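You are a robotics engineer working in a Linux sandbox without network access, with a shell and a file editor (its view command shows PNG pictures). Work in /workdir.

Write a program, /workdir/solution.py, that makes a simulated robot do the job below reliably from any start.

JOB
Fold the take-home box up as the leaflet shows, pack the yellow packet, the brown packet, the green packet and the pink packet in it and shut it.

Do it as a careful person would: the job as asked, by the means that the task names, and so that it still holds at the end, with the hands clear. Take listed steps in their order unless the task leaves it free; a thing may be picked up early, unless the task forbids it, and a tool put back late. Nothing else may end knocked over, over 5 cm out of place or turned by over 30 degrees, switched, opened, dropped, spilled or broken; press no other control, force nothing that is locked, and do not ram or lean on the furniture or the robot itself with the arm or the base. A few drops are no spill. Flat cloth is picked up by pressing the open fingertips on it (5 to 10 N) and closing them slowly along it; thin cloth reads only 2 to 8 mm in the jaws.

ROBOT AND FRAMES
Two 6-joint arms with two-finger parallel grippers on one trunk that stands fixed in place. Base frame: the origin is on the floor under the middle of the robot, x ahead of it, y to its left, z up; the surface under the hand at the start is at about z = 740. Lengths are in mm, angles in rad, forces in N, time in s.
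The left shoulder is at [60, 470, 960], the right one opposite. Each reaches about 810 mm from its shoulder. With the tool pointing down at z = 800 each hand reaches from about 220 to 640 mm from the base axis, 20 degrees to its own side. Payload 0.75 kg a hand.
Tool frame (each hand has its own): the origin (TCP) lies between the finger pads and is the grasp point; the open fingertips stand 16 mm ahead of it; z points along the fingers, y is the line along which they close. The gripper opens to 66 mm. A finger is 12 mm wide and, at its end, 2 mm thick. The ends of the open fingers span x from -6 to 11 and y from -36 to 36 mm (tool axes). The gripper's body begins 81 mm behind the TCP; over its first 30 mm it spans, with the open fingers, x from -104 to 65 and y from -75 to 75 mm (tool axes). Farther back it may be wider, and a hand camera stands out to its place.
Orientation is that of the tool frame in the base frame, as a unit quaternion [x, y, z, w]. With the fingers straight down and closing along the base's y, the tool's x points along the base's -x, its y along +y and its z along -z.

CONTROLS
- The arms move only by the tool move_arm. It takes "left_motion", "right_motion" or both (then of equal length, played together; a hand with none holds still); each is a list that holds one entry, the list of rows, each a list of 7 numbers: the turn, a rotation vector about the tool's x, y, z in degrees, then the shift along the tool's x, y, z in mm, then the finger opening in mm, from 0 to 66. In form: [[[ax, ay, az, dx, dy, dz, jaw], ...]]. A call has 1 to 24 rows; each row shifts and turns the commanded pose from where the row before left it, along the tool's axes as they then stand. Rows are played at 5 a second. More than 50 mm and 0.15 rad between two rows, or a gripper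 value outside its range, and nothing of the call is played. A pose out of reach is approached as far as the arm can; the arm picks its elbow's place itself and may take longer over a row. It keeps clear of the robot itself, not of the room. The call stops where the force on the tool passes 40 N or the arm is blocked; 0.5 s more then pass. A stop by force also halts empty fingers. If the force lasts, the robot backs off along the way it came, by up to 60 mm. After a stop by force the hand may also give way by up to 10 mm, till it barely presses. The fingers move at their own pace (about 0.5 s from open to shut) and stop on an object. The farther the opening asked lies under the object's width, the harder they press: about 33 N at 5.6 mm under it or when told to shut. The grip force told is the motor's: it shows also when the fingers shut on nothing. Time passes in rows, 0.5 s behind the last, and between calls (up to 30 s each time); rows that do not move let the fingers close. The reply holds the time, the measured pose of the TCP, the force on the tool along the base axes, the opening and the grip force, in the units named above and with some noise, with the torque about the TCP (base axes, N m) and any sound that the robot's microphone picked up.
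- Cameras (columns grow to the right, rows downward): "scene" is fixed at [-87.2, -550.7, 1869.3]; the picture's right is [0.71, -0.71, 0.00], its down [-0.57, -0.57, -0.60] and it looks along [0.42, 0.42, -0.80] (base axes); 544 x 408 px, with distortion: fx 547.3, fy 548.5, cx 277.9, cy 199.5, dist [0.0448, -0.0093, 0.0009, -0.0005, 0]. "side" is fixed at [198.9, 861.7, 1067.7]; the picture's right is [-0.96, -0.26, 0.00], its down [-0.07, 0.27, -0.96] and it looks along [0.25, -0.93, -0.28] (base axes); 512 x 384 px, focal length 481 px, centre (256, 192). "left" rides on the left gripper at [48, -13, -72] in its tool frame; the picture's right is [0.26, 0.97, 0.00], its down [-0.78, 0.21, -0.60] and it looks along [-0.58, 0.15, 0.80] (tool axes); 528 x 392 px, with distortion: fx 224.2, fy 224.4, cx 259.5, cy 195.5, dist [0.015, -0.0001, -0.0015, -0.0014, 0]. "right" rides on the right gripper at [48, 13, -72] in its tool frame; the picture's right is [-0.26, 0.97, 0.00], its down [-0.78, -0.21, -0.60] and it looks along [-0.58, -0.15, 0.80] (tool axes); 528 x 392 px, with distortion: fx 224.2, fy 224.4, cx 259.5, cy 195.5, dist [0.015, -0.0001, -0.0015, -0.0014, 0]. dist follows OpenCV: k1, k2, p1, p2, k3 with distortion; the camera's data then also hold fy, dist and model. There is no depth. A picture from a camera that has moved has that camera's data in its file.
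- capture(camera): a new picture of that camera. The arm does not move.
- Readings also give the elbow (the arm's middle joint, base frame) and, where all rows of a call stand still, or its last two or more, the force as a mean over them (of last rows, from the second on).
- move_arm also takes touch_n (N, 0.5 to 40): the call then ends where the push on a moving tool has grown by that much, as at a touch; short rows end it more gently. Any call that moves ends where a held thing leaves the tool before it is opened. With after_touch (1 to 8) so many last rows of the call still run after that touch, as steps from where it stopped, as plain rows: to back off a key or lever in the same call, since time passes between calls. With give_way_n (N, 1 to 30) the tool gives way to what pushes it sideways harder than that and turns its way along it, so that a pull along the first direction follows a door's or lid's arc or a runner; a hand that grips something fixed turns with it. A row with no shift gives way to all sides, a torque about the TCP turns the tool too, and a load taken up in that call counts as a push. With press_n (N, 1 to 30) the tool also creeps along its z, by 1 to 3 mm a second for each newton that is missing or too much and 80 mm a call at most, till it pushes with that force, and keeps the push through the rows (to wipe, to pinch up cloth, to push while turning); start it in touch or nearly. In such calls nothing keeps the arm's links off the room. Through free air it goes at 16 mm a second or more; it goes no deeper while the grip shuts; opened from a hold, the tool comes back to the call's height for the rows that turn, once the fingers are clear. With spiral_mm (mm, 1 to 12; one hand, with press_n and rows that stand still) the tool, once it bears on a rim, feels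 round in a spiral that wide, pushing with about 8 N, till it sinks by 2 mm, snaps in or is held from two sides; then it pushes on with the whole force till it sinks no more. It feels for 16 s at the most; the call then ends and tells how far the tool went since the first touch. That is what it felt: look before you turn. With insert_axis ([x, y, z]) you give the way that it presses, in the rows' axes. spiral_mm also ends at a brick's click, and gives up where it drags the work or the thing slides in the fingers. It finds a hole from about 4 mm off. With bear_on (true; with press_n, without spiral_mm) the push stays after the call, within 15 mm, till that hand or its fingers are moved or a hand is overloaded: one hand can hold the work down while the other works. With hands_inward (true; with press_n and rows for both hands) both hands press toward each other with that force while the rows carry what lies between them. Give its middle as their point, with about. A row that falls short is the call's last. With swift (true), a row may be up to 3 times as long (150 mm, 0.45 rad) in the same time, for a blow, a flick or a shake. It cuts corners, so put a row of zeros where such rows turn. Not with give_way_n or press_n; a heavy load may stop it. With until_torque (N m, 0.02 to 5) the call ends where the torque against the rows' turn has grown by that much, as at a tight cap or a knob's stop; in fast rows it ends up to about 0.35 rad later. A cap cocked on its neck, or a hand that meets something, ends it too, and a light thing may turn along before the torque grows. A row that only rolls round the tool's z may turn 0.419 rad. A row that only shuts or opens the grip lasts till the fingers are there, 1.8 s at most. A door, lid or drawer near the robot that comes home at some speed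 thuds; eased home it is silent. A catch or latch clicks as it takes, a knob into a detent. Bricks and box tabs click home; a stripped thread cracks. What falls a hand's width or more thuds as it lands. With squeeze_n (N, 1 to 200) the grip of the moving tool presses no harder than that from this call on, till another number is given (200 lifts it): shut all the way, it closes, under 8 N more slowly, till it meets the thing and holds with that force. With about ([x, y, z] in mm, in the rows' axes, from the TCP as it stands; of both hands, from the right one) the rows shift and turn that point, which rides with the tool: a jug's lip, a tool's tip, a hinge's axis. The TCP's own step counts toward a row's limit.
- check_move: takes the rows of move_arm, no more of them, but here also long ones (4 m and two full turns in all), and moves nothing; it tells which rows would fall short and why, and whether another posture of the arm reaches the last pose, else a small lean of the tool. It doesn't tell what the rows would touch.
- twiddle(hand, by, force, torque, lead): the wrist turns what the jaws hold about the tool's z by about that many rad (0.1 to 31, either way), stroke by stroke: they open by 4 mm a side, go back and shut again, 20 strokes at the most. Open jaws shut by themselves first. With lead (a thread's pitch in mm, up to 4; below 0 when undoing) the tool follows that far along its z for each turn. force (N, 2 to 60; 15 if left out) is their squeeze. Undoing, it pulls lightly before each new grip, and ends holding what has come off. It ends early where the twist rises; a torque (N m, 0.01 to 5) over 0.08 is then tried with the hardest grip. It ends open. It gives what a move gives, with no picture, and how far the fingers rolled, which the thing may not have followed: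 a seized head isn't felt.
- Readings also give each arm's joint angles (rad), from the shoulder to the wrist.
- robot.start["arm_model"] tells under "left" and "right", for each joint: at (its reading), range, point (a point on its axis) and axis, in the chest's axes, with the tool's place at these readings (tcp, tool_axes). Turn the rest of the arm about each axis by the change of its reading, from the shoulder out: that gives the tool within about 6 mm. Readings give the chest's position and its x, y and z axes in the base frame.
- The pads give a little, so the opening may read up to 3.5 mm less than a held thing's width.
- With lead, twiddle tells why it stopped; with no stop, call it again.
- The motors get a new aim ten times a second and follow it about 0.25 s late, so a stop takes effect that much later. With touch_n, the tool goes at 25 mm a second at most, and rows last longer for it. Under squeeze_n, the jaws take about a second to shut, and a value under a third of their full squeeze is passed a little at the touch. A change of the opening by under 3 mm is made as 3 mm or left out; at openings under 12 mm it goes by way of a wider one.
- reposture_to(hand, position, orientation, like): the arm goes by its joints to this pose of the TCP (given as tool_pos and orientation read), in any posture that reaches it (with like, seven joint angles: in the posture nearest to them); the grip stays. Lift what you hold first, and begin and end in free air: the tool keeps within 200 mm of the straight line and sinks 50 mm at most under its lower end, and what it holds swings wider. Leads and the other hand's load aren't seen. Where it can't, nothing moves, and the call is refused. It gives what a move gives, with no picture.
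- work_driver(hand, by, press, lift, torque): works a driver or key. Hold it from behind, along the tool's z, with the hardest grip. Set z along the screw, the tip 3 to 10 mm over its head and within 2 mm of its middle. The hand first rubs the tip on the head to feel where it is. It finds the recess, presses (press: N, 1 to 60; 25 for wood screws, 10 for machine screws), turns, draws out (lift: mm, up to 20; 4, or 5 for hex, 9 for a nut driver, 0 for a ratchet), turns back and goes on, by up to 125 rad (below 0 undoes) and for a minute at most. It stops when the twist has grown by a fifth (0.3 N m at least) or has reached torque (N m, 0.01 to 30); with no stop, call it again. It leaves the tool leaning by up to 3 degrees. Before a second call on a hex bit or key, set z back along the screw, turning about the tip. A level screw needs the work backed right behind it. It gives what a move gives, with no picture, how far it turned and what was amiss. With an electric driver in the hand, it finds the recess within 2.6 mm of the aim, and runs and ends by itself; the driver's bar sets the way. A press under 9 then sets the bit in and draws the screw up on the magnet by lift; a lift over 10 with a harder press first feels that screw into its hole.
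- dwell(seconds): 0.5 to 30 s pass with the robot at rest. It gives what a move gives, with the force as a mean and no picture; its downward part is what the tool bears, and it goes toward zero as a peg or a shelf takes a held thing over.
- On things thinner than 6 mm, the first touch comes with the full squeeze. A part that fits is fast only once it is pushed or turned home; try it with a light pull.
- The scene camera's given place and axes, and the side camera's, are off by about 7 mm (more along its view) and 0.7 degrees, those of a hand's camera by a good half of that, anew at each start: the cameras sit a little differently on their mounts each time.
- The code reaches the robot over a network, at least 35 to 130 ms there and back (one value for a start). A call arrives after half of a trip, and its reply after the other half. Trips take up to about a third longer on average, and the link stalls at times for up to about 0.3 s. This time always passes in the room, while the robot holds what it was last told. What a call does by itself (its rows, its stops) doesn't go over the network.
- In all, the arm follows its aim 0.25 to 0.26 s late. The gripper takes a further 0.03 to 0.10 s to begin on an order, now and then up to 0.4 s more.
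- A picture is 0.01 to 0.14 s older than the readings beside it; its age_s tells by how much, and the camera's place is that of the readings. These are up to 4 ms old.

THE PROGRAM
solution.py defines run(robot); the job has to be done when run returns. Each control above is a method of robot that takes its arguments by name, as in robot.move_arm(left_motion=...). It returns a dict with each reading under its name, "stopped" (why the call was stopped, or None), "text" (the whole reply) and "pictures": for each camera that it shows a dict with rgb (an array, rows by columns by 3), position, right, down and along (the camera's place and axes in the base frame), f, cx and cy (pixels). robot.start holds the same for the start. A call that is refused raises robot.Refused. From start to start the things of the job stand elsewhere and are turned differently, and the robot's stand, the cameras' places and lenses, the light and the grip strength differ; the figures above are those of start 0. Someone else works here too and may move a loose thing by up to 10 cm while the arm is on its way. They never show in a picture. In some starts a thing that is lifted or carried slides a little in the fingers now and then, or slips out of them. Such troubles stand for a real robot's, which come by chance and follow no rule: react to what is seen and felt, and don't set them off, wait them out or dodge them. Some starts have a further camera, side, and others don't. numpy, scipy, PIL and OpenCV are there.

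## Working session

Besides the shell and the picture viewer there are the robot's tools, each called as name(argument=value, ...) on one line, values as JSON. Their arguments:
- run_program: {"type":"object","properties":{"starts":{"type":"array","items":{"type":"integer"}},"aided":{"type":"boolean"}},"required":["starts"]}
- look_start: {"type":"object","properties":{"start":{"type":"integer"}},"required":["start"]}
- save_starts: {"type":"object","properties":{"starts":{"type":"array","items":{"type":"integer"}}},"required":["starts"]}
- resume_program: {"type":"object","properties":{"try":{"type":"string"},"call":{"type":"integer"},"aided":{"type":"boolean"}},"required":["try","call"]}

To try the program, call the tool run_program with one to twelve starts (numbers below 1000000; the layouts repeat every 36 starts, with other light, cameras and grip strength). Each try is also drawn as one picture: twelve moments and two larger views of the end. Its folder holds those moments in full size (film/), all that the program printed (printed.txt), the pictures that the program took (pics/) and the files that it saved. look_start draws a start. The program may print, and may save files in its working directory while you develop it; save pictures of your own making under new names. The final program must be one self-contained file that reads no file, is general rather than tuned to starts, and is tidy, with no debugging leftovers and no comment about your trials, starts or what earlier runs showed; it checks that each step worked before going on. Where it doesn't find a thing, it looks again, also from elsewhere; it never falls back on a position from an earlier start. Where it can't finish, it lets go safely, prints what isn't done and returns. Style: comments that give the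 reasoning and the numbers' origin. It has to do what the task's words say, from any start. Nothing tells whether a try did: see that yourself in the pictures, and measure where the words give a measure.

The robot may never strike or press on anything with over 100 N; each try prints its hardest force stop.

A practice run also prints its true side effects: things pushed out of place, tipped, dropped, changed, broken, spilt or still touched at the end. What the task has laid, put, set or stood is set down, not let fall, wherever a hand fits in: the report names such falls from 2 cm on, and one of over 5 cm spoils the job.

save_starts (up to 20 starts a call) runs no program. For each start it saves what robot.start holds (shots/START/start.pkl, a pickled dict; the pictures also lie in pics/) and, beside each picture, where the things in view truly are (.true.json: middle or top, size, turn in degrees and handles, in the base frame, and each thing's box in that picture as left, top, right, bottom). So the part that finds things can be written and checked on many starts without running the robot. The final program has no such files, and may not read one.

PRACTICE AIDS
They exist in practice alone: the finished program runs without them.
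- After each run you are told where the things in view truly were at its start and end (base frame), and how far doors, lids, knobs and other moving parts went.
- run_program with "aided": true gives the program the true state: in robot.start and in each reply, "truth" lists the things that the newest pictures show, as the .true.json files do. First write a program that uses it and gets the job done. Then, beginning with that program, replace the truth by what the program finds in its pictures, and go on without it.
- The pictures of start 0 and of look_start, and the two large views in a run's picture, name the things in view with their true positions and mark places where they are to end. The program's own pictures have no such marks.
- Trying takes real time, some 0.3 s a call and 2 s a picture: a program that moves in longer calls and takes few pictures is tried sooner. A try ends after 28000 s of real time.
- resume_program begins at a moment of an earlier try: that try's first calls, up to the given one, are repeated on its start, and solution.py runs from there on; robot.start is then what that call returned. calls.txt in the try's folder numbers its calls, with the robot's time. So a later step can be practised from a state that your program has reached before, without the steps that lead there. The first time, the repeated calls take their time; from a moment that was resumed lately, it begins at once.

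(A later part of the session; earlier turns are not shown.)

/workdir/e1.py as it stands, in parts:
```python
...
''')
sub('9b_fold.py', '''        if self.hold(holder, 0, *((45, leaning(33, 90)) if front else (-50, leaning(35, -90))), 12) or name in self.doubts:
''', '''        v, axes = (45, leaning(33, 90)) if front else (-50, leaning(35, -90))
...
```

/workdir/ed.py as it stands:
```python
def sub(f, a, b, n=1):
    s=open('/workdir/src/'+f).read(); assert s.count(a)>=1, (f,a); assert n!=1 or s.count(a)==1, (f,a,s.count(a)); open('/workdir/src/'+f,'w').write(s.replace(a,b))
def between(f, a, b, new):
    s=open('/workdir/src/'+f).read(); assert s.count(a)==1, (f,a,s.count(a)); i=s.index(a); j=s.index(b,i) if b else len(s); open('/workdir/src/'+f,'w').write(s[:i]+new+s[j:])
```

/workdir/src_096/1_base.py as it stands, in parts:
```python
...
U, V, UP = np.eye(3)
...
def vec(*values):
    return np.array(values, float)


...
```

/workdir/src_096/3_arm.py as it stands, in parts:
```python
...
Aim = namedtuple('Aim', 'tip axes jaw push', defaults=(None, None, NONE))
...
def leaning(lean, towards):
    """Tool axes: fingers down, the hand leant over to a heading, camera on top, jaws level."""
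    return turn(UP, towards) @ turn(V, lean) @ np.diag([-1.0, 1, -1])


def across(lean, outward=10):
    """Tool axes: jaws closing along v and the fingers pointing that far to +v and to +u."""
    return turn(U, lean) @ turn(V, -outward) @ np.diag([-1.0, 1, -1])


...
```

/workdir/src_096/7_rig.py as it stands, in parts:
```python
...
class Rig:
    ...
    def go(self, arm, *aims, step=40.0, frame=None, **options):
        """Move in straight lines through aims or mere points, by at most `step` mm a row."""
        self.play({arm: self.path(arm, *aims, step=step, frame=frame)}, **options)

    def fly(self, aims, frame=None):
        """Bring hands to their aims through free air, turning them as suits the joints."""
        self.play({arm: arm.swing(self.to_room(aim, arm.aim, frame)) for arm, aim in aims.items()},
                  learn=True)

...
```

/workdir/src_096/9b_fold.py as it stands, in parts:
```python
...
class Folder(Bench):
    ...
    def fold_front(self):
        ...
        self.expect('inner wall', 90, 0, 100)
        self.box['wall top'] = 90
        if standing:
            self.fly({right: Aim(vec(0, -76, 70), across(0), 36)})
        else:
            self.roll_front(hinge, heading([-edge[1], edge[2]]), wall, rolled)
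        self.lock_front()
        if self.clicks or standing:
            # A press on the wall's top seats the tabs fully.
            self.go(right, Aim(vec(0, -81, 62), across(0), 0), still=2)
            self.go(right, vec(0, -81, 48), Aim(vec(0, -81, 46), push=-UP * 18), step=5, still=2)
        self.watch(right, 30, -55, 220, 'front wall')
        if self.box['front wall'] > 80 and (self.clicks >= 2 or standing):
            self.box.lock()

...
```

```bash
cd /workdir && cat dev/hook.py; python3 lg.py 094_start146 | grep -v PACKET | sed -n '/front wall/,/slide the tray/p' | cut -c1-220 | head -50
```

```text
# ================================================================== DEV HOOK (never shipped)
import pickle, glob, time, os, traceback
from scipy.spatial import cKDTree
np.set_printoptions(suppress=True, linewidth=220, precision=1)
exec(open('/workdir/dev/geo.py').read())
CFG = dict(OVERRIDE=False, STOP=None, RUN=None, MOVES=True)
exec(CFGTEXT)
TRUE = {'left side':'near side','right side':'far side','left front ear':'near front ear','right front ear':'far front ear','left back ear':'near back ear','right back ear':'far back ear','front wall':'front wall','wall top':'wall top','inner wall':'inner wall','back wall':'back wall','lid':'lid','left lid wing':'near wing','right lid wing':'far wing','lid flap':'flap'}
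def short(n): return ''.join(w[0] for w in n.split()) + ('g' if 'wing' in n else 'l' if n == 'flap' else '')
_LOG = open('log.txt', 'w')
def log(*a): print(*a, file=_LOG, flush=True)
def fmt(v, d=0): return '[' + ' '.join(f'{x:.{d}f}' for x in np.ravel(v)) + ']'
class Spy:
    def __init__(s, robot):
        s.r = robot; s.n = 0; s.start = robot.start; s.Refused = robot.Refused; s.t = robot.start.get('clock', 0)
        s.parts = {}; s.fresh = {}; s.packets = []; s.job = None; s.last = None; s.tbox = None
    def take(s, r):
        s.t = r.get('clock', s.t); s.last = r
        for x in r.get('truth') or []:
            n = x['name'].replace('take-home box', '').strip()
            if n in TRUE: s.parts[TRUE[n]] = x; s.fresh[TRUE[n]] = s.n
            if n == '': s.tbox = x
            if n == 'packet':
                s.packets = [p for p in s.packets if p[0] >= s.n - 3 and norm(np.subtract(p[1]['centre'], x['centre'])) > 6] + [(s.n, x)]
        m = [l[:200] for l in r.get('text', '').split('\n') if any(w in l for w in ('sound', 'click', 'thud', 'heard', 'reach', 'stopped in')) and not l.startswith('clock')]
        if m or r.get('stopped'): log('     !!', s.n, r.get('stopped'), m[:2])
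        return r
    def truebox(s, age=3):
        if not s.tbox: return None
        P = {k: v for k, v in s.parts.items() if s.fresh[k] >= s.n - age}
        ys = [heading(np.subtract(P['far ' + k]['pivot'], P['near ' + k]['pivot'])) for k in ('side', 'wing') if 'far ' + k in P and 'near ' + k in P]
        b = Box(*s.tbox['centre'][:2], np.mean(ys) if ys else s.tbox['yaw'])
        for k, v in s.parts.items(): b[k] = v['now']
        if 'lid' in P and 'back wall' not in P:
            x = b.local(np.array(P['lid']['pivot'])); b['back wall'] = heading([x[1] - 86.5, x[2] - 1.5]); P['back wall'] = 0
        b.fresh = list(P); b.tilt = s.tbox['tilt']
        if b.tilt and abs(b.tilt) < 20 and b['back wall'] < 15 and b['front wall'] > 80: b['base'] = b.tilt; b['back wall'] -= b.tilt; b.fresh.append('base')
        return b
    def line(s, age=0):
        b = s.truebox(age)
        if b is None: return ''
        return 'T%s%s ' % (fmt(b.pose), '/%d' % b.tilt if b.tilt else '') + ' '.join(f'{short(k)}={b[k]:.0f}' for k in NAMES if k in b.fresh and abs(b[k]) >= 1)
    def __getattr__(s, name):
        f = getattr(s.r, name)
        def call(**kw):
            s.n += 1
            r = s.take(f(**kw))
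            if name == 'capture': r['pictures'][kw['camera']]['call'] = s.n
            return r
        return call
def held(job):
    P = [p[1] for p in SPY.packets if p[0] == SPY.n]
    if not getattr(job, 'carrying', None) or not P: return ''
    tip, axes = getattr(job, "picker", job.right).pose(); t = min(P, key=lambda p: norm(p['centre'] - tip))
    h = Place(0, 0, heading(axes[:, 1]) - 90).axes
    return 'P%s/%d/%d' % (fmt(h.T @ (t['centre'] - tip)), t['tilt'], wrap(t['yaw'] - heading(axes[:, 1]) - 90, 180))
_note = Rig.note
def note(self, reply):
    _note(self, reply)
    if CFG['MOVES'] and self.box is not None:
        import sys
        f = sys._getframe(1); names = []
        while f and len(names) < 1:
            if f.f_code.co_name not in ('play', 'go', 'fly', 'wait', 'rise', 'note', 'play_', 'send', 'grip', 'slide', 'lead', '<lambda>'): names.append(f'{f.f_code.co_name}:{f.f_lineno}')
            f = f.f_back
        s = self.robot
        log(f'   {s.n:3d} {s.t:4.0f} {names[0]:20s}', *[f"{a.name[0].upper()}{fmt(self.tip(a))}d{fmt(self.box.axes.T @ (a.pose()[0] - a.aim.tip))}F{fmt(self.box.axes.T @ reply[a.name + '_force'])}w{a.width:.0f}" for a in (self.left, self.right) if self.tip(a)[2] < 200], s.line(), held(self))
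Rig.note = note
FREE = []
_learn = Arm.learn
def learn(self):
    FREE.append(dict(n=SPY.n, t=SPY.t, arm=self.name, wanted=self.wanted.copy(), joints=self.joints.copy(), sense=self.sense.copy(), lag=self.lag.copy(), friction=self.friction(self.wanted), command=self.command, tip=self.aim.tip, push=self.aim.push, err=self.pose()[0] - self.aim.tip))
    pickle.dump(FREE, open('free.pkl', 'wb'))
    _learn(self)
Arm.learn = learn
_play = Rig.play
def play_(self, paths, **kw):
    g = (99,)
    for i in range(max(len(p) for p in paths.values())):
        H = [handpts(a, *(paths[a][min(i, len(paths[a]) - 1)][:3] if a in paths else (*a.pose(), a.width))) for a in (self.left, self.right)] if i % 2 == 0 else None
        if H and np.linalg.norm(H[0]['rail'][0] - H[1]['rail'][0]) < 300: g = min(g, gap(*H) + (i,))
    if g[0] < 10: log('     GAP', self.robot.n + 1, g)
    for a, p in paths.items():
        miss = a.solve(p[-1], a.posture(p[-1])[0])[1]
        if miss > 2: log('     MISS', self.robot.n + 1, a.name, round(miss), fmt(p[-1].tip))
    return _play(self, paths, **kw)
Rig.play = play_
_cview = Cameras.view
def cview(self, camera, picture):
    v = _cview(self, camera, picture); v.call = picture.get('call', 0); return v
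Cameras.view = cview
def vrec(v): return dict(camera=v.camera, call=v.call, position=v.position, axes=v.axes, white=v.white, told=v.told)
_look = Rig.look
def look_(self, *a, **kw):
    s = self.robot; prior, doubts = copy.deepcopy(self.box), dict(self.doubts); t0 = time.process_time(); err = None
    try: out = _look(self, *a, **kw)
    except Trouble as e: err = e
    b = s.truebox()
    msg = ' '.join(f'{short(k)}={self.box[k]:.0f}' + (('' if abs(self.box[k] - b[k]) < 2.5 else f'({b[k]:.0f})' + ('*' if abs(self.box[k] - b[k]) > 7 else '')) if b and k in b.fresh else '?' * bool(b)) for k in NAMES if abs(self.box[k]) >= 1 or b and abs(b[k]) >= 2)
    log(f'  LOOK {s.n} q={getattr(self, "quality", 0):.2f} cpu{time.process_time() - t0:.1f}', fmt(self.box.pose, 1), 'err' + fmt(self.box.pose - b.pose, 1) if b else '', msg, err or '')
    pickle.dump(dict(prior=(prior.pose, prior.angles), doubts=doubts, views=[vrec(v) for v in self.views], got=(self.box.pose, self.box.angles), truth=b and (b.pose, b.angles, b.fresh),
                     hands=[(a.pose(), a.width) for a in (self.left, self.right)], packed=list(getattr(self, 'packed', [])), packets=dict(getattr(self, 'packets', {}))), open(f'look_{s.n:03d}.pkl', 'wb'))
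    if CFG['OVERRIDE'] and b:
        if err or norm((self.box.pose - b.pose)[:2]) > 12: self.box.pose = b.pose
        for k in b.fresh: self.box[k] = b[k] if abs(b[k]) > 1 else 0
        self.doubts = {}
    elif err: raise err
    else: return out
Rig.look = look_
def plain(x):
    if isinstance(x, (Arm, Cameras, Box, View)): return {'__c': type(x).__name__, **{k: plain(v) for k, v in x.__dict__.items() if k not in ('tone', 'clear', 'arms')}}
    if isinstance(x, tuple) and hasattr(x, '_fields'): return {'__t': type(x).__name__, 'v': [plain(v) for v in x]}
    if type(x) in (list, tuple): return type(x)(plain(v) for v in x)
    if type(x) is dict: return {k: plain(v) for k, v in x.items()}
    return x
def unplain(x):
    if type(x) is dict and '__c' in x:
        o = object.__new__(globals()[x['__c']]); o.__dict__.update({k: unplain(v) for k, v in x.items() if k != '__c'}); return o
    if type(x) is dict and '__t' in x: return globals()[x['__t']](*[unplain(v) for v in x['v']])
    if type(x) in (list, tuple): return type(x)(unplain(v) for v in x)
    if type(x) is dict: return {k: unplain(v) for k, v in x.items()}
    return x
def save(job):
    s = job.robot
    pickle.dump(dict(job=plain({k: v for k, v in job.__dict__.items() if k not in ('robot', 'views')}), spy={k: v for k, v in s.__dict__.items() if k not in ('r', 'start', 'Refused', 'job', 'last')}, start0=s.start0), open(f'job_{s.n:03d}.pkl', 'wb'))
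_next = Job.next_step
def next_(self):
    step = _next(self); s = self.robot
    log(f'STEP call {s.n} t{s.t:.0f}', step and step[0], '|', s.line(3))
    s.steps.append(step and step[0])
    save(self)
    if step and CFG['STOP'] and any(w in step[0] for w in CFG['STOP'].split('|')) and len(s.steps) > s.first: raise SystemExit
    if step and 'look into' not in step[0] and sum(x == step[0] for x in s.steps[s.first - 1:]) > CFG.get('MAX', 5): print('too many'); raise SystemExit
    return step
Job.next_step = next_
_survey = Bench.survey
def survey_(self):
    _survey(self); s = self.robot; b = s.truebox(9)
    log('  SURVEY', fmt(self.box.pose, 1), b and fmt(self.box.pose - b.pose, 1), 'table', fmt(self.table), 'leaflet', fmt(self.leaflet), {k: fmt(v) for k, v in self.packets.items()}, 'sightings', len(self.cameras.sightings))
Bench.survey = survey_
_fp = find_packet
def find_packet(colour, views, *a, **kw):
    r = _fp(colour, views, *a, **kw); P = [p[1] for p in SPY.packets]
    t = min(P, key=lambda p: norm(np.subtract(p['centre'][:2], r[0][:2]))) if P else None
    pickle.dump(dict(views=[vrec(v) for v in views], a=plain(a), kw=plain(kw), got=r, truth=t), open(f'pk_{SPY.n:03d}_{colour}.pkl', 'wb'))
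    log('  PACKET', SPY.n, colour, fmt(r[0]), '%.2f' % r[1], t and 'err%s z%.0f tilt%d' % (fmt([*(r[0][:2] - t['centre'][:2]), wrap(r[0][2] - t['yaw'], 180)]), t['centre'][2] - TABLE, t['tilt']))
    return r
_sd = Bench.let_go
def sd(self):
    log('  SLIP', SPY.n, *[fmt(x, 2) for x in getattr(self, 'slip', ())], self.grasp); _sd(self)
Bench.let_go = sd
_print = print
def print(*a, **kw):
    if 'file' not in kw: _print('>>', *a, file=_LOG, flush=True)
    _print(*a, **kw)
_Job, _run = Job, run
def run(robot):
    global SPY, Job
    SPY = s = Spy(robot); s.steps = []; s.first = 1
    if CFG['RUN']:
        files = sorted(glob.glob(f"/workdir/runs/{CFG['RUN']}/job_{CFG['CALL']:03d}.pkl"))
        d = pickle.load(open(files[0], 'rb')); s.__dict__.update(d['spy']); s.start = d['start0']; s.first = len(s.steps); s.steps.pop()
        job = _Job(s); job.__dict__.update(unplain(d['job'])); job.cameras.arms = {'left': job.left, 'right': job.right}
        job.stood_up = CFG.get('STOOD', job.stood_up); job.tries.clear(); job.picker = getattr(job, job.picker.name)
        Job = lambda robot: job
        if CFG.get('PRE'): globals()['job'] = job
    else: s.start0 = {k: v for k, v in robot.start.items() if k not in ('pictures', 'truth')}
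    try:
        if CFG.get('PRE'): exec(open('/workdir/dev/' + CFG['PRE'] + '.py').read(), globals())
        _run(s)
    except SystemExit: print('STOPPED by hook')
    except Exception: print(traceback.format_exc())
    print(f'calls {s.n} t{s.t:.0f} steps {len(s.steps)} last: {s.steps[-1]} |', s.line(10**6))
STEP call 260 t462 fold the front wall 
  LOOK 267 q=0.79 [376.6 -2.6 -0.1] err[2.6 -4.6 -0.1] 
  LOOK 280 q=0.83 [376.6 -1.0 0.3] err[2.6 -4.0 -0.0] ffe=85 fw=4(0) wt=7(16)* iw=7
STEP call 280 t493 fold the front wall 
  LOOK 287 q=0.82 [376.2 -0.9 0.3] err[2.2 -3.9 -0.0] fw=36 wt=11(20)* iw=12(6)
STEP call 287 t509 fold the front wall 
     !! 296 stopped in row 3 (right hand): the held thing left the tool; the commanded pose is now the measured one ['stopped in r
     !! 302 None ['heard: click, click']
  LOOK 313 q=0.71 [375.4 -1.3 -0.1] err[1.4 -3.3 -0.4] fw=88 wt=95(84)* iw=95
STEP call 313 t552 slide the tray into reach 
```

```bash
cd /workdir && for r in 094_start146 094_start148 094_start149 094_start150; do echo == $r; awk '/heard: click/{f=1} f{print; n++} n>11{exit}' runs/$r/log.txt | cut -c1-200; grep -E "^STEP" runs/$r/log.txt | grep -o "wt=[0-9]* iw=[0-9]*" | tr '\n' ';' ; echo; done
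```

```text
== 094_start146
     !! 302 None ['heard: click, click']
   302  537 lock_front:2023      L[-1 33 6]d[-1 1 1]F[1 -1 16]w0 R[3 -84 13]d[3 -2 3]F[-5 -6 4]w8 T[374 2 0] ns=90 nfe=90 nbe=86 fs=90 ffe=90 fbe=86 fw=90 wt=80 iw=100 
   303  538 press:1137           L[-1 33 6]d[-1 1 1]F[0 2 12]w0 R[2 -85 13]d[2 -3 3]F[-4 -6 5]w8 T[374 2 0] ns=90 nfe=90 nbe=86 fs=90 ffe=90 fbe=86 fw=90 wt=80 iw=100 
   304  540 lock_front:2025      L[-1 33 6]d[-1 1 1]F[-0 2 13]w0 R[3 -84 13]d[3 -2 3]F[-1 -3 13]w9 T[374 2 0] ns=90 nfe=90 nbe=86 fs=90 ffe=90 fbe=86 fw=90 wt=80 iw=100 
   305  541 lock_front:2030      L[-1 32 7]d[-1 1 1]F[1 1 12]w0 R[2 -85 13]d[-0 -1 -1]F[1 5 -6]w9 T[374 2 0] ns=90 nfe=90 nbe=86 fs=90 ffe=90 fbe=86 fw=90 wt=80 iw=100 
   306  542 lock_front:2031      L[-1 32 7]d[-1 1 1]F[-1 2 11]w0 R[6 -87 15]d[4 -2 3]F[3 4 -2]w28 T[374 2 0] ns=90 nfe=90 nbe=86 fs=90 ffe=90 fbe=86 fw=89 wt=80 iw=99 
   307  544 lock_front:2032      L[-1 32 7]d[-1 1 1]F[-1 3 12]w0 R[7 -88 63]d[4 -3 1]F[-0 -0 -2]w28 T[374 2 0] ns=90 nfe=90 nbe=86 fs=90 ffe=90 fbe=86 fw=89 wt=80 iw=99 
   308  545 fold_front:1956      L[-1 32 7]d[-1 1 1]F[-1 2 12]w0 R[2 -83 62]d[2 -2 0]F[-2 -4 0]w0 T[374 2 0] ns=90 nfe=90 nbe=86 fs=90 ffe=90 fbe=86 fw=89 wt=80 iw=99 
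   309  547 fold_front:1957      L[-1 32 7]d[-1 1 1]F[0 0 10]w0 R[2 -85 45]d[2 -4 -1]F[5 4 21]w0 T[374 2 0] ns=90 nfe=90 nbe=86 fs=90 ffe=90 fbe=86 fw=89 wt=84 iw=96 
   310  548 hover:1392           L[-1 32 7]d[-1 1 1]F[-1 2 12]w0 R[2 -84 75]d[2 -3 0]F[-1 -0 -3]w0 T[374 2 0] ns=90 nfe=90 nbe=86 fs=90 ffe=90 fbe=86 fw=89 wt=84 iw=96 
   311  552 hover:1394           L[-1 32 7]d[-1 1 1]F[-0 2 12]w0 R[2 -106 115]d[2 -2 0]F[4 3 -2]w66 T[374 2 0] ns=90 nfe=90 nbe=86 fs=90 ffe=90 fbe=86 fw=89 wt=84 iw=96 
  LOOK 313 q=0.71 cpu1.7 [375.4 -1.3 -0.1] err[1.4 -3.3 -0.4] ns=89 nfe=85(90) nbe=86 fs=89 ffe=85(90) fbe=86 fw=88 wt=95(84)* iw=95 
wt=16 iw=6;wt=20 iw=6;wt=84 iw=96;wt=84 iw=95;wt=84 iw=95;wt=84 iw=95;wt=84 iw=95;wt=84 iw=95;wt=84 iw=95;wt=84 iw=95;wt=84 iw=95;wt=84 iw=95;wt=84 iw=95;wt=84 iw=95;wt=84 iw=95;wt=84 iw=95;wt=84 iw=95;wt=84 iw=95;wt=84 iw=95;wt=84 iw=95;wt=84 iw=95;wt=85 iw=94;wt=85 iw=94;
== 094_start148
     !! 278 None ['heard: click, click']
   278  487 lock_front:2029      L[1 34 5]d[0 2 -1]F[0 -2 10]w0 R[-0 -83 12]d[-0 -1 4]F[-1 -2 17]w9 T[376 -5 -0] ns=90 nfe=90 nbe=86 fs=90 ffe=90 fbe=85 fw=90 wt=80 iw=100 
   279  488 lock_front:2030      L[1 34 5]d[0 2 -1]F[-2 -0 14]w0 R[-0 -82 12]d[0 0 0]F[1 4 -8]w9 T[376 -5 -0] ns=90 nfe=90 nbe=86 fs=90 ffe=90 fbe=85 fw=90 wt=80 iw=100 
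   280  489 lock_front:2031      L[0 34 5]d[-0 2 -1]F[-1 -2 12]w0 R[0 -82 17]d[1 1 4]F[2 2 -0]w28 T[376 -5 -0] ns=90 nfe=90 nbe=86 fs=90 ffe=90 fbe=85 fw=89 wt=80 iw=99 
   281  490 lock_front:2032      L[0 34 5]d[-0 2 -1]F[-0 -2 12]w0 R[-1 -83 67]d[-1 -0 5]F[-1 -1 -2]w28 T[376 -5 -0] ns=90 nfe=90 nbe=86 fs=90 ffe=90 fbe=85 fw=89 wt=80 iw=99 
   282  491 fold_front:1956      L[0 34 5]d[-0 2 -1]F[-0 -2 12]w0 R[-1 -82 66]d[-1 -1 4]F[-2 -4 0]w0 T[376 -5 -0] ns=90 nfe=90 nbe=86 fs=90 ffe=90 fbe=85 fw=89 wt=80 iw=99 
   283  493 fold_front:1957      L[0 34 5]d[-0 2 -1]F[0 -3 9]w0 R[-3 -84 46]d[-3 -3 0]F[-0 -1 15]w0 T[376 -5 -0] ns=90 nfe=90 nbe=86 fs=90 ffe=90 fbe=85 fw=89 wt=80 iw=99 
   284  494 hover:1392           L[0 34 5]d[-0 2 -1]F[-1 -1 12]w0 R[-1 -82 80]d[-1 -1 5]F[-1 -0 -2]w0 T[376 -5 -0] ns=90 nfe=90 nbe=86 fs=90 ffe=90 fbe=85 fw=89 wt=80 iw=99 
   285  498 hover:1394           L[0 34 5]d[-0 2 -1]F[-0 -3 12]w0 R[-2 -104 119]d[-2 0 4]F[5 3 -2]w66 T[376 -5 -0] ns=90 nfe=90 nbe=86 fs=90 ffe=90 fbe=85 fw=89 wt=80 iw=99 
  LOOK 287 q=0.67 cpu1.9 [377.5 3.0 0.6] err[1.5 8.0 0.9] ns=90 nfe=86(90) nbe=87 fs=90 ffe=85(90) fbe=84 fw=88 wt=95(80)* iw=95(99) 
  PACKET 287 yellow [339 -226 167] 0.96 err[6 7 2] z12 tilt0
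  PACKET 287 brown [652 -252 82] 0.79 err[1 16 1] z12 tilt0
wt=14 iw=7;wt=18 iw=8;wt=80 iw=99;wt=80 iw=98;wt=80 iw=98;wt=80 iw=98;wt=80 iw=98;wt=81 iw=98;wt=81 iw=98;wt=81 iw=98;wt=81 iw=98;wt=81 iw=98;wt=81 iw=98;wt=81 iw=98;wt=81 iw=98;wt=81 iw=98;wt=81 iw=98;wt=81 iw=98;wt=81 iw=98;wt=81 iw=98;
== 094_start149
     !! 241 None ['heard: click, click']
   241  448 lock_front:2023      L[-2 32 5]d[-1 1 -1]F[-1 -0 15]w0 R[3 -84 13]d[3 -2 3]F[-6 -7 8]w8 T[383 1 -1] ns=90 nfe=90 nbe=85 fs=90 ffe=90 fbe=86 fw=90 wt=80 iw=101 
   242  450 press:1137           L[-1 33 5]d[-1 1 -1]F[-2 2 14]w0 R[3 -84 13]d[3 -2 3]F[-6 -7 7]w8 T[383 1 -1] ns=90 nfe=90 nbe=85 fs=90 ffe=90 fbe=86 fw=90 wt=80 iw=101 
   243  451 lock_front:2025      L[-1 32 5]d[-1 1 -0]F[-1 3 13]w0 R[3 -83 13]d[3 -1 3]F[-2 -3 13]w9 T[383 1 -1] ns=90 nfe=90 nbe=85 fs=90 ffe=90 fbe=86 fw=90 wt=80 iw=101 
   244  452 lock_front:2030      L[-1 32 6]d[-0 1 1]F[-2 2 13]w0 R[3 -84 13]d[0 -1 -0]F[-3 -1 -5]w9 T[383 1 -1] ns=90 nfe=90 nbe=85 fs=90 ffe=90 fbe=86 fw=90 wt=80 iw=101 
   245  453 lock_front:2031      L[-1 32 5]d[-1 1 -0]F[-2 2 13]w0 R[5 -86 13]d[2 -2 -0]F[3 3 -2]w28 T[383 1 -1] ns=90 nfe=90 nbe=85 fs=90 ffe=90 fbe=86 fw=89 wt=80 iw=99 
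   246  454 lock_front:2032      L[-1 32 5]d[-1 1 -0]F[-2 2 13]w0 R[7 -86 60]d[4 -2 -2]F[1 1 -3]w28 T[383 1 -1] ns=90 nfe=90 nbe=85 fs=90 ffe=90 fbe=86 fw=89 wt=80 iw=99 
   247  456 fold_front:1956      L[-1 32 5]d[-1 1 -0]F[-1 2 13]w0 R[2 -84 61]d[2 -3 -1]F[3 3 -2]w0 T[383 1 -1] ns=90 nfe=90 nbe=85 fs=90 ffe=90 fbe=86 fw=89 wt=80 iw=99 
   248  458 fold_front:1957      L[-1 32 5]d[-1 1 -0]F[0 0 12]w0 R[2 -83 46]d[2 -2 0]F[0 -1 21]w0 T[383 1 -1] ns=90 nfe=90 nbe=85 fs=90 ffe=90 fbe=86 fw=89 wt=85 iw=94 
   249  459 hover:1392           L[-1 32 5]d[-1 1 -0]F[-2 2 13]w0 R[3 -83 74]d[3 -2 -1]F[1 -1 -2]w0 T[383 1 -1] ns=90 nfe=90 nbe=85 fs=90 ffe=90 fbe=86 fw=89 wt=85 iw=94 
   250  463 hover:1394           L[-1 32 5]d[-1 1 -0]F[-1 1 12]w0 R[-0 -105 113]d[-0 -1 -1]F[4 3 -1]w66 T[383 1 -1] ns=90 nfe=90 nbe=85 fs=90 ffe=90 fbe=86 fw=89 wt=85 iw=94 
  LOOK 252 q=0.62 cpu1.8 [382.1 1.4 -1.3] err[-0.9 0.4 -0.3] ns=89 nfe=86(90) nbe=85 fs=90 ffe=85(90) fbe=84 fw=89 wt=90(85) iw=90(94) 
wt=14 iw=5;wt=16 iw=6;wt=85 iw=94;wt=85 iw=94;wt=85 iw=94;wt=85 iw=94;wt=85 iw=94;wt=85 iw=94;wt=85 iw=94;wt=85 iw=94;wt=85 iw=94;wt=85 iw=94;wt=85 iw=94;wt=85 iw=94;wt=85 iw=94;wt=85 iw=94;wt=85 iw=94;wt=85 iw=94;wt=85 iw=94;wt=85 iw=94;wt=85 iw=94;wt=86 iw=94;wt=86 iw=94;
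== 094_start150
     !! 346 None ['heard: click, click']
   346  602 lock_front:2029      L[-3 34 6]d[-4 3 0]F[2 -2 7]w0 R[-0 -82 10]d[-0 -0 2]F[-1 -0 15]w9 T[380 1 2] ns=90 nfe=90 nbe=85 fs=90 ffe=90 fbe=86 fw=90 wt=80 iw=100 
   347  603 lock_front:2030      L[-3 34 6]d[-4 3 0]F[1 -1 10]w0 R[-1 -82 11]d[-1 0 0]F[2 4 -5]w9 T[380 1 2] ns=90 nfe=90 nbe=85 fs=90 ffe=90 fbe=86 fw=90 wt=80 iw=100 
   348  604 lock_front:2031      L[-3 34 6]d[-4 3 0]F[0 -2 8]w0 R[-2 -83 11]d[-1 -1 -0]F[-2 -1 1]w28 T[380 1 2] ns=90 nfe=90 nbe=85 fs=90 ffe=90 fbe=86 fw=89 wt=80 iw=99 
   349  605 lock_front:2032      L[-3 34 6]d[-4 3 0]F[1 -1 8]w0 R[-1 -82 60]d[1 0 -2]F[-1 -0 -2]w28 T[380 1 2] ns=90 nfe=90 nbe=85 fs=90 ffe=90 fbe=86 fw=89 wt=80 iw=99 
   350  606 fold_front:1956      L[-3 34 6]d[-4 3 0]F[2 -2 8]w0 R[1 -80 63]d[1 1 1]F[3 5 -2]w0 T[380 1 2] ns=90 nfe=90 nbe=85 fs=90 ffe=90 fbe=86 fw=89 wt=80 iw=99 
   351  608 fold_front:1957      L[-4 34 6]d[-4 3 0]F[2 -3 7]w0 R[-1 -82 45]d[-1 -1 -1]F[5 5 22]w0 T[380 1 2] ns=90 nfe=90 nbe=85 fs=90 ffe=90 fbe=86 fw=89 wt=82 iw=97 
   352  610 hover:1392           L[-4 34 6]d[-4 3 0]F[1 -1 10]w0 R[-1 -82 74]d[-1 -1 -1]F[-1 -1 -2]w0 T[380 1 2] ns=90 nfe=90 nbe=85 fs=90 ffe=90 fbe=86 fw=89 wt=82 iw=97 
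   353  614 hover:1394           L[-3 34 6]d[-4 3 1]F[1 -3 8]w0 R[1 -106 114]d[1 -2 -0]F[4 3 -1]w66 T[380 1 2] ns=90 nfe=90 nbe=85 fs=90 ffe=90 fbe=86 fw=89 wt=82 iw=97 
  LOOK 355 q=0.74 cpu1.7 [376.0 2.4 2.1] err[-4.0 1.4 0.3] ns=90 nfe=85(90) nbe=84 fs=89 ffe=85(90) fbe=85 fw=88 wt=95(82)* iw=95 
  PACKET 355 yellow [388 -234 -1] 0.98 err[-4 1 0] z12 tilt0
  PACKET 355 brown [568 -147 45] 0.86 err[-3 3 0] z12 tilt0
wt=13 iw=2;wt=23 iw=2;wt=82 iw=97;wt=83 iw=96;wt=83 iw=96;wt=83 iw=96;wt=83 iw=96;wt=83 iw=96;wt=83 iw=96;wt=83 iw=96;wt=83 iw=96;wt=83 iw=96;wt=83 iw=96;wt=83 iw=96;wt=83 iw=96;wt=83 iw=96;wt=83 iw=96;wt=83 iw=96;wt=83 iw=96;wt=83 iw=96;wt=84 iw=95;wt=84 iw=95;
```

```bash
cd /workdir && grep -n "def across" -A14 src/*.py; grep -n "def leaning" -A14 src/*.py; sed -n 76,157p src/7_rig.py; for r in 094_start146 094_start148 094_start150 094_start145 094_start151; do python3 lg.py $r | grep "STEP.*front wall" | tail -1; done; grep -n "def pack" -A60 src/9c_lid.py | grep -n "leaning\|across"
```

```text
src/3_arm.py:183:def across(lean, outward=10):
src/3_arm.py-184-    """Tool axes: jaws closing along v and the fingers pointing that far to +v and to +u."""
src/3_arm.py-185-    return turn(U, lean) @ turn(V, -outward) @ np.diag([-1.0, 1, -1])
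src/3_arm.py-186-
src/3_arm.py-187-
src/3_arm.py-188-def finger(axes, side, jaw, corner=False):
src/3_arm.py-189-    """From the middle of the fingertips to the one on the given side, or to its lower corner."""
src/3_arm.py-190-    low = -TIP_HALF * np.sign(axes[2, 0]) * (corner and abs(axes[2, 0]) > 0.03)
src/3_arm.py-191-    return axes @ vec(low, np.sign(axes[:, 1] @ side) * jaw / 2, 0)
src/3_arm.py:178:def leaning(lean, towards):
src/3_arm.py-179-    """Tool axes: fingers down, the hand leant over to a heading, camera on top, jaws level."""
src/3_arm.py-180-    return turn(UP, towards) @ turn(V, lean) @ np.diag([-1.0, 1, -1])
src/3_arm.py-181-
src/3_arm.py-182-
src/3_arm.py-183-def across(lean, outward=10):
src/3_arm.py-184-    """Tool axes: jaws closing along v and the fingers pointing that far to +v and to +u."""
src/3_arm.py-185-    return turn(U, lean) @ turn(V, -outward) @ np.diag([-1.0, 1, -1])
src/3_arm.py-186-
src/3_arm.py-187-
src/3_arm.py-188-def finger(axes, side, jaw, corner=False):
src/3_arm.py-189-    """From the middle of the fingertips to the one on the given side, or to its lower corner."""
src/3_arm.py-190-    low = -TIP_HALF * np.sign(axes[2, 0]) * (corner and abs(axes[2, 0]) > 0.03)
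src/3_arm.py-191-    return axes @ vec(low, np.sign(axes[:, 1] @ side) * jaw / 2, 0)
    def grip(self, arm, jaw, still=2, **options):
        """Open or shut the jaws, and leave the arm's command as it is."""
        arm.jaw = min(jaw, OPEN)
        arm.aim = arm.aim._replace(jaw=arm.jaw)
        self.send({arm: [[0] * 6 + [arm.jaw]] * (1 + still)}, **options)

    def to_room(self, aim, last, frame=None):
        """An aim in the room's terms; what it leaves open stays as in the last one."""
        frame = frame or self.box
        return Aim(frame.world(aim.tip), last.axes if aim.axes is None else frame.axes @ aim.axes,
                   last.jaw if aim.jaw is None else aim.jaw, frame.axes @ aim.push)

    def path(self, arm, *aims, step=40.0, frame=None):
        path = [arm.aim]
        for aim in aims:
            aim = aim if isinstance(aim, Aim) else Aim(aim)
            path += arm.line(path[-1], self.to_room(aim, path[-1], frame), step)
        return path[1:]

    def go(self, arm, *aims, step=40.0, frame=None, **options):
        """Move in straight lines through aims or mere points, by at most `step` mm a row."""
        self.play({arm: self.path(arm, *aims, step=step, frame=frame)}, **options)

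    def fly(self, aims, frame=None):
        """Bring hands to their aims through free air, turning them as suits the joints."""
        self.play({arm: arm.swing(self.to_room(aim, arm.aim, frame)) for arm, aim in aims.items()},
                  learn=True)

    def slide(self, arm, *aims, step=40.0, **options):
        """As go, with the fingers sliding on what they hold. The robot takes that for a slip and
        stops both arms, so both are told their aims again."""
        paths = {arm: self.path(arm, *aims, step=step)}
        for _ in range(3):
            try:
                return self.play(paths, **options)
            except Trouble as trouble:
                if 'left the tool' not in str(trouble):
                    raise
                paths = {each: paths.get(each, [each.aim])[-1:] for each in (self.left, self.right)}

    def wait(self, seconds):
        self.note(self.robot.dwell(seconds=seconds))

    def tip(self, arm):
        return self.box.local(arm.pose()[0])

    def raised(self, arm, height):
        """The path straight up to a height above the table, without any push."""
        here = arm.aim._replace(push=NONE)
        top = here._replace(tip=vec(*here.tip[:2], max(here.tip[2], TABLE + height)))
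        return [here] + arm.line(here, top, 30)

    def rise(self, arm, height):
        arm.holding = False
        self.holds.pop(arm.name, None)
        if arm.aim.tip[2] < TABLE + height - 1:
            self.play({arm: self.raised(arm, height)}, still=0)

    def hold(self, arm, u, v, axes, force, jaw=0.0):
        """Pin the card to the table with the fingertips' lower corner. True if the hold is new."""
        spot = vec(u, v, CARD) - finger(axes, V, 0, corner=True)
        if arm.holding and self.holds.get(arm.name) == (u, v) and norm(self.tip(arm) - spot) < 12:
            self.press(arm, force)
            return False
        self.rise(arm, 25 if norm(self.tip(arm) - spot) < 60 else 90)
        self.fly({arm: Aim(spot + UP * np.clip(self.tip(arm)[2], 25, 90), axes, jaw)})
        self.go(arm, spot + UP * 12, step=25, learn=True)
        self.go(arm, spot, Aim(spot, push=-UP * force), step=6)
        arm.holding = True
        self.holds[arm.name] = u, v
        return True

    def press(self, arm, force):
        if abs(arm.aim.push[2] + force) > 1:
            self.play({arm: [arm.aim._replace(push=-UP * force)]})

    def braced(self, arm, sideways, steps=1):
        """A path on which a hand that holds the box leans against the other hand's push."""
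        end = vec(*(self.box.axes @ sideways)[:2], arm.aim.push[2])
        return [arm.aim._replace(push=arm.aim.push + (end - arm.aim.push) * (k + 1) / steps)
                for k in range(steps)]

STEP call 287 t509 fold the front wall 
STEP call 259 t456 fold the front wall 
STEP call 327 t570 fold the front wall 
STEP call 278 t488 fold the front wall 
STEP call 293 t509 fold the front wall 
56:195-        """A packet that has fallen across the slots of later ones has to be laid anew."""
```

```bash
cd /workdir && python3 - <<'E'
from ed import sub
sub('9b_fold.py', """            # A press on the wall's top seats the tabs fully.
            self.go(right, Aim(vec(0, -81, 62), across(0), 0), still=2)
            self.go(right, vec(0, -81, 48), Aim(vec(0, -81, 46), push=-UP * 18), step=5, still=2)
""", """            # The tabs click a millimetre short of home. A press on the inner edge of the wall's top
            # seats them fully; the fingertips' 10 mm lie across that edge, so as not to miss it.
            self.fly({right: Aim(vec(0, -80, 62), leaning(0, -60), 0)})
            self.go(right, vec(0, -80, 48), Aim(vec(0, -80, 46), push=-UP * 18), step=5, still=2)
""")
E
python3 chk.py; sh b.sh "RUN='094_start148',CALL=259,MAX=4,STOP='slide the tray'"
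```

```text
unknown set()
unused {'run'}
unused attrs set()
unknown self. set()
lines 2483 longer than 120: 0
built
```

resume_program(try="094_start148", call=259, aided=true)

```text
start 148: the program ran to its end; ended at 497 s after 27 calls; force stops 0; side effects: take home box is still touched; picture: runs/100_start148/film.png
truly, at the start (base frame, mm): take-home box middle [410.0, 18.0, 741.0], turned -13.0 degrees; packet middle [335.0, -197.0, 752.0], turned -43.0 degrees; take-home box inside top [411.0, 20.0, 743.0], turned -13.0 degrees; packet middle [651.0, -268.0, 752.0], turned 81.0 degrees; packet middle [486.0, -258.0, 752.0], turned 91.0 degrees; packet middle [561.0, -261.0, 752.0], turned -85.0 degrees; take-home box left side middle [300.0, 43.0, 741.0], turned to 0.0 degrees (shut 90.0, open 0.0); take-home box left back ear middle [324.0, 148.0, 741.0], turned to 0.0 degrees (shut 90.0, open 0.0); take-home box back wall middle [434.0, 123.0, 741.0], turned to -0.0 degrees (shut 90.0, open 0.0); take-home box left front ear middle [276.0, -65.0, 741.0], turned to -0.0 degrees (shut 90.0, open 0.0); take-home box front wall middle [386.0, -88.0, 741.0], turned to -0.0 degrees (shut 90.0, open 0.0); take-home box wall top middle [381.0, -112.0, 741.0], turned to -0.0 degrees (shut 90.0, open 0.0); take-home box right side middle [521.0, -7.0, 741.0], turned to 0.0 degrees (shut 90.0, open 0.0); take-home box inner wall middle [375.0, -136.0, 741.0], turned to 0.0 degrees (shut 90.0, open 0.0); take-home box right back ear middle [544.0, 98.0, 741.0], turned to 0.0 degrees (shut 90.0, open 0.0); take-home box left lid wing middle [357.0, 250.0, 741.0], turned to 0.0 degrees (shut 90.0, open 0.0)
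truly, at the end (base frame, mm): take-home box middle [376.0, -5.0, 741.0], turned 0.0 degrees; packet middle [333.0, -233.0, 752.0], turned -15.0 degrees; take-home box inside top [376.0, -3.0, 743.0], turned 0.0 degrees; packet middle [651.0, -268.0, 752.0], turned 81.0 degrees; packet middle [479.0, -266.0, 752.0], turned 119.0 degrees; packet middle [561.0, -261.0, 752.0], turned -85.0 degrees; take-home box back wall middle [377.0, 104.0, 741.0], turned to 0.1 degrees (shut 90.0, open 0.0); take-home box left back ear middle [309.0, 81.0, 763.0], turned to 85.8 degrees (shut 90.0, open 0.0); take-home box right back ear middle [444.0, 81.0, 763.0], turned to 84.9 degrees (shut 90.0, open 0.0); take-home box wall top middle [376.0, -88.0, 785.0], turned to 89.6 degrees (shut 90.0, open 0.0); take-home box left side middle [285.0, -4.0, 763.0], turned to 90.1 degrees (shut 90.0, open 0.0); take-home box right side middle [468.0, -5.0, 763.0], turned to 90.1 degrees (shut 90.0, open 0.0); take-home box front wall middle [376.0, -91.0, 763.0], turned to 89.3 degrees (shut 90.0, open 0.0); take-home box inner wall middle [376.0, -84.0, 763.0], turned to 89.5 degrees (shut 90.0, open 0.0); take-home box right front ear middle [441.0, -88.0, 763.0], turned to 89.5 degrees (shut 90.0, open 0.0); take-home box left front ear middle [312.0, -88.0, 763.0], turned to 89.5 degrees (shut 90.0, open 0.0)
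truly, parts that move: take-home box left side turns from 90 (shut) to 0 (open) degrees: 0 at the start, 0 to 158.2 on the way, 90.1 at the end; take-home box left back ear turns from 90 (shut) to 0 (open) degrees: 0 at the start, -70.3 to 151 on the way, 85.8 at the end; take-home box back wall turns from 90 (shut) to 0 (open) degrees: -0 at the start, -0.1 to 0.6 on the way, 0.1 at the end; take-home box left front ear turns from 90 (shut) to 0 (open) degrees: -0 at the start, -70.3 to 149.9 on the way, 89.5 at the end; take-home box front wall turns from 90 (shut) to 0 (open) degrees: -0 at the start, -0 to 90.6 on the way, 89.3 at the end; take-home box wall top turns from 90 (shut) to 0 (open) degrees: -0 at the start, -0 to 98.5 on the way, 89.6 at the end; take-home box right side turns from 90 (shut) to 0 (open) degrees: 0 at the start, 0 to 160.6 on the way, 90.1 at the end; take-home box inner wall turns from 90 (shut) to 0 (open) degrees: 0 at the start, 0 to 109.6 on the way, 89.5 at the end
STOPPED by hook
calls 286 t497 steps 18 last: slide the tray into reach | T[376 -5 -0] ns=90 nfe=90 nbe=86 fs=90 ffe=90 fbe=85 fw=89 wt=90 iw=90
```

```bash
cd /workdir && tail -12 runs/100_start148/log.txt | cut -c1-200; grep -c GAP runs/100_start148/log.txt; grep -n "def hover" -A22 src/*.py; grep -n "def watch" -A22 src/*.py
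```

```text
   281  491 fold_front:1998      L[1 34 5]d[0 2 -0]F[-0 -2 13]w0 R[1 -81 66]d[1 -1 4]F[-4 -4 0]w0 T[376 -5 -0] ns=90 nfe=90 nbe=86 fs=90 ffe=90 fbe=85 fw=89 wt=80 iw=98 
   282  493 fold_front:1999      L[1 34 5]d[0 2 -1]F[0 -4 11]w0 R[0 -82 45]d[0 -2 -1]F[0 1 18]w0 T[376 -5 -0] ns=90 nfe=90 nbe=86 fs=90 ffe=90 fbe=85 fw=89 wt=89 iw=90 
   283  494 hover:1428           L[1 34 5]d[0 2 -1]F[-0 -0 12]w0 R[3 -80 76]d[3 -0 1]F[-1 -0 -2]w0 T[376 -5 -0] ns=90 nfe=90 nbe=86 fs=90 ffe=90 fbe=85 fw=89 wt=90 iw=90 
   284  497 hover:1430           L[1 34 5]d[0 2 -1]F[-1 -2 12]w0 R[0 -104 115]d[0 -0 1]F[4 3 -2]w64 T[376 -5 -0] ns=90 nfe=90 nbe=86 fs=90 ffe=90 fbe=85 fw=89 wt=90 iw=90 
  LOOK 286 q=0.68 cpu1.5 [377.7 2.4 0.7] err[1.7 7.4 1.0] ns=90 nfe=86(90) nbe=87 fs=90 ffe=85(90) fbe=84 fw=88 wt=95(90) iw=95(90) 
  PACKET 286 yellow [339 -226 167] 0.96 err[6 7 2] z12 tilt0
  PACKET 286 brown [652 -250 83] 0.73 err[1 18 2] z12 tilt0
  PACKET 286 green [483 -256 121] 0.28 err[4 10 2] z12 tilt0
  PACKET 286 pink [563 -247 96] 0.97 err[2 14 1] z12 tilt0
STEP call 286 t497 slide the tray into reach | T[376 -5 -0] ns=90 nfe=90 nbe=86 fs=90 ffe=90 fbe=85 fw=89 wt=90 iw=90
>> STOPPED by hook
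>> calls 286 t497 steps 18 last: slide the tray into reach | T[376 -5 -0] ns=90 nfe=90 nbe=86 fs=90 ffe=90 fbe=85 fw=89 wt=90 iw=90
0
src/9a_table.py:36:    def hover(self, arm, lean, v, distance):
src/9a_table.py-37-        """Take a hand to where its camera sees a point of the box's middle line."""
src/9a_table.py-38-        aim = viewing(leaning(lean, 90 if arm is self.left else -90), 0, v, distance)
src/9a_table.py-39-        self.rise(arm, min(aim.tip[2], 75))
src/9a_table.py-40-        if norm(self.box.world(aim.tip) - arm.aim.tip) > 8 or arm.jaw < OPEN:
src/9a_table.py-41-            self.fly({arm: aim})
src/9a_table.py-42-
src/9a_table.py-43-    def watch(self, arm, lean, v, distance, name=None):
src/9a_table.py-44-        """Look at the box; from other places too, as long as the named crease stays in doubt."""
src/9a_table.py-45-        for less, farther, higher in ((0, 0, 0), (15, 25, 50), (0, -35, 25)):
src/9a_table.py-46-            self.hover(arm, lean - less, v + (farther if arm is self.left else -farther), distance + higher)
src/9a_table.py-47-            self.look()
src/9a_table.py-48-            if name not in self.doubts:
src/9a_table.py-49-                return
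src/9a_table.py-50-
src/9a_table.py-51-    def find_blank(self):
src/9a_table.py-52-        """Search the table for the flat blank, from one place after another."""
src/9a_table.py-53-        for y in (200, 50, 350, -80):
src/9a_table.py-54-            self.fly({self.left: viewing(across(0, 0), 420, y, 400),
src/9a_table.py-55-                      self.right: viewing(leaning(20, -90), 470, -300, 370)}, ROOM)
src/9a_table.py-56-            views = self.capture('scene', 'left', 'right')
src/9a_table.py-57-            for view in views[:2]:
src/9a_table.py-58-                box = Box(430, y - 70, 0)
src/9a_table.py:43:    def watch(self, arm, lean, v, distance, name=None):
src/9a_table.py-44-        """Look at the box; from other places too, as long as the named crease stays in doubt."""
src/9a_table.py-45-        for less, farther, higher in ((0, 0, 0), (15, 25, 50), (0, -35, 25)):
src/9a_table.py-46-            self.hover(arm, lean - less, v + (farther if arm is self.left else -farther), distance + higher)
src/9a_table.py-47-            self.look()
src/9a_table.py-48-            if name not in self.doubts:
src/9a_table.py-49-                return
src/9a_table.py-50-
src/9a_table.py-51-    def find_blank(self):
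src/9a_table.py-52-        """Search the table for the flat blank, from one place after another."""
src/9a_table.py-53-        for y in (200, 50, 350, -80):
src/9a_table.py-54-            self.fly({self.left: viewing(across(0, 0), 420, y, 400),
src/9a_table.py-55-                      self.right: viewing(leaning(20, -90), 470, -300, 370)}, ROOM)
src/9a_table.py-56-            views = self.capture('scene', 'left', 'right')
src/9a_table.py-57-            for view in views[:2]:
src/9a_table.py-58-                box = Box(430, y - 70, 0)
src/9a_table.py-59-                search_place(box, view, 198, 48)
src/9a_table.py-60-                self.cameras.places = [box.pose.copy()]
src/9a_table.py-61-                if self.cameras.add(box, copy.copy(view), 2):
src/9a_table.py-62-                    self.cameras.sightings.clear()
src/9a_table.py-63-                    self.box = box
src/9a_table.py-64-                    return views
src/9a_table.py-65-        raise GiveUp("the flat box wasn't found")
```

```bash
cd /workdir && sed -n 1,75p src/7_rig.py; sed -n 157,200p src/7_rig.py; grep -n "Refused\|raise GiveUp" src/*.py
```

```text
# ------------------------------------------------------------------------ moving and looking

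ROOM = Place(0, 0, 0)
CAMERA = vec(44.5, 0, -88)          # a hand's camera, from the middle of the fingertips
FREE_SIGHT = unit([-0.28, 0, 1])    # the middle of the part of its picture that the fingers leave


def viewing(axes, x, y, distance):
    """The aim from which a hand's camera sees a point of the table clear of its open fingers."""
    return Aim(vec(x, y, 0) - axes @ (FREE_SIGHT * distance + CAMERA), axes, OPEN)


STAND_BY = {'left': viewing(leaning(35, 100), 380, 190, 380), 'right': viewing(leaning(30, -95), 420, -190, 330)}


class Rig:
    """Both arms and the cameras. Aims are in the box's frame unless another one is given."""

    def __init__(self, robot):
        self.robot = robot
        self.left, self.right = Arm('left', robot.start), Arm('right', robot.start)
        self.cameras = Cameras({'left': self.left, 'right': self.right})
        self.box = None
        self.views = []
        self.clicks = 0
        self.holds = {}
        self.doubts = {}

    def note(self, reply):
        self.left.read(reply)
        self.right.read(reply)
        self.clicks += sum(line.count('click') for line in reply['text'].splitlines() if 'heard' in line)

    def send(self, rows, **options):
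        reply = self.robot.move_arm(**options, **{f'{arm.name}_motion': [np.array(own, float).tolist()]
                                                  for arm, own in rows.items()})
        self.note(reply)
        if reply['stopped']:
            self.left.halt()
            self.right.halt()
            raise Trouble(reply['stopped'])

    def play(self, paths, still=1, learn=False, **options):
        """Lead each arm along its path of aims (in the room), both in step, and keep `still` for
        so many rows. Paths that end in free air can be checked and learnt from."""
        groups = {arm: arm.rows(path) for arm, path in paths.items()}
        rows = {arm: [] for arm in paths}
        for k in range(max(map(len, groups.values())) + still):
            due = {arm: group[k] if k < len(group) else [] for arm, group in groups.items()}
            for arm, new in due.items():
                rows[arm] += new
                pause = [0] * 6 + rows[arm][-1][6:]
                rows[arm] += [pause] * (max(1, *map(len, due.values())) - len(new))
        for first in range(0, len(rows[arm]), 24):
            self.send({arm: own[first:first + 24] for arm, own in rows.items()}, **options)
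        for arm in paths if learn else ():
            if arm.astray():
                self.recover(arm)
                raise Trouble(f"the {arm.name} hand couldn't follow its path")
            arm.learn()

    def recover(self, arm):
        """Lift the hand, and take the arm by its joints to a known posture, clear of the work."""
        arm.halt()
        self.rise(arm, 200)
        joints = arm.posture(self.to_room(STAND_BY[arm.name], arm.aim, ROOM))[0]
        tcp, axes = arm.chain(joints)[:2]
        self.note(self.robot.reposture_to(hand=arm.name, position=tcp.tolist(),
                                          orientation=Rotation.from_matrix(axes).as_quat().tolist(),
                                          like=np.insert(joints, 2, 0).tolist()))
        arm.halt()
        arm.command = tcp, axes


    def capture(self, *cameras):
        pictures = [self.robot.capture(camera=camera)['pictures'][camera] for camera in cameras]
        return [self.cameras.view(*each) for each in zip(cameras, pictures)]

    def expect(self, name, angle, low, high):
        """Note that a crease is being moved: where it should end, and where it may."""
        self.box[name] = angle
        self.doubts[name] = low, high

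    def look(self):
        """Update the box from new pictures."""
        self.views = self.capture(*(arm.name for arm in (self.left, self.right) if not arm.holding), 'scene')
        fits = []
        # If the box isn't near its last place, it has been moved: search for it in each view.
        for searched in [None] + self.views:
            box, views = copy.deepcopy(self.box), [copy.copy(view) for view in self.views]
            if searched:
                search_place(box, searched, 117, 24)
            quality, doubts = track(box, views, self.doubts)
            fits.append((quality - 0.05 * bool(searched), doubts, box))
            if quality > 0.55:
                break
        self.quality, doubts, box = max(fits, key=lambda fit: fit[0])
        if self.quality < 0.33:
            raise Trouble("the box doesn't show clearly")
        moved = norm((box.pose - self.box.pose) * [1, 1, 2])
        self.box, self.doubts = box, doubts
        if moved > 20 and (self.left.holding or self.right.holding):
            raise Trouble('the box is not where it was to be held')
src/9a_table.py:65:        raise GiveUp("the flat box wasn't found")
src/9a_table.py:169:        raise GiveUp(f"the {colour} packet wasn't found")
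src/9a_table.py:306:            raise GiveUp('the box lies out of reach')
src/9c_lid.py:379:                raise GiveUp(f'could not {name}')
src/9c_lid.py:394:    except (GiveUp, Trouble, robot.Refused) as reason:
```

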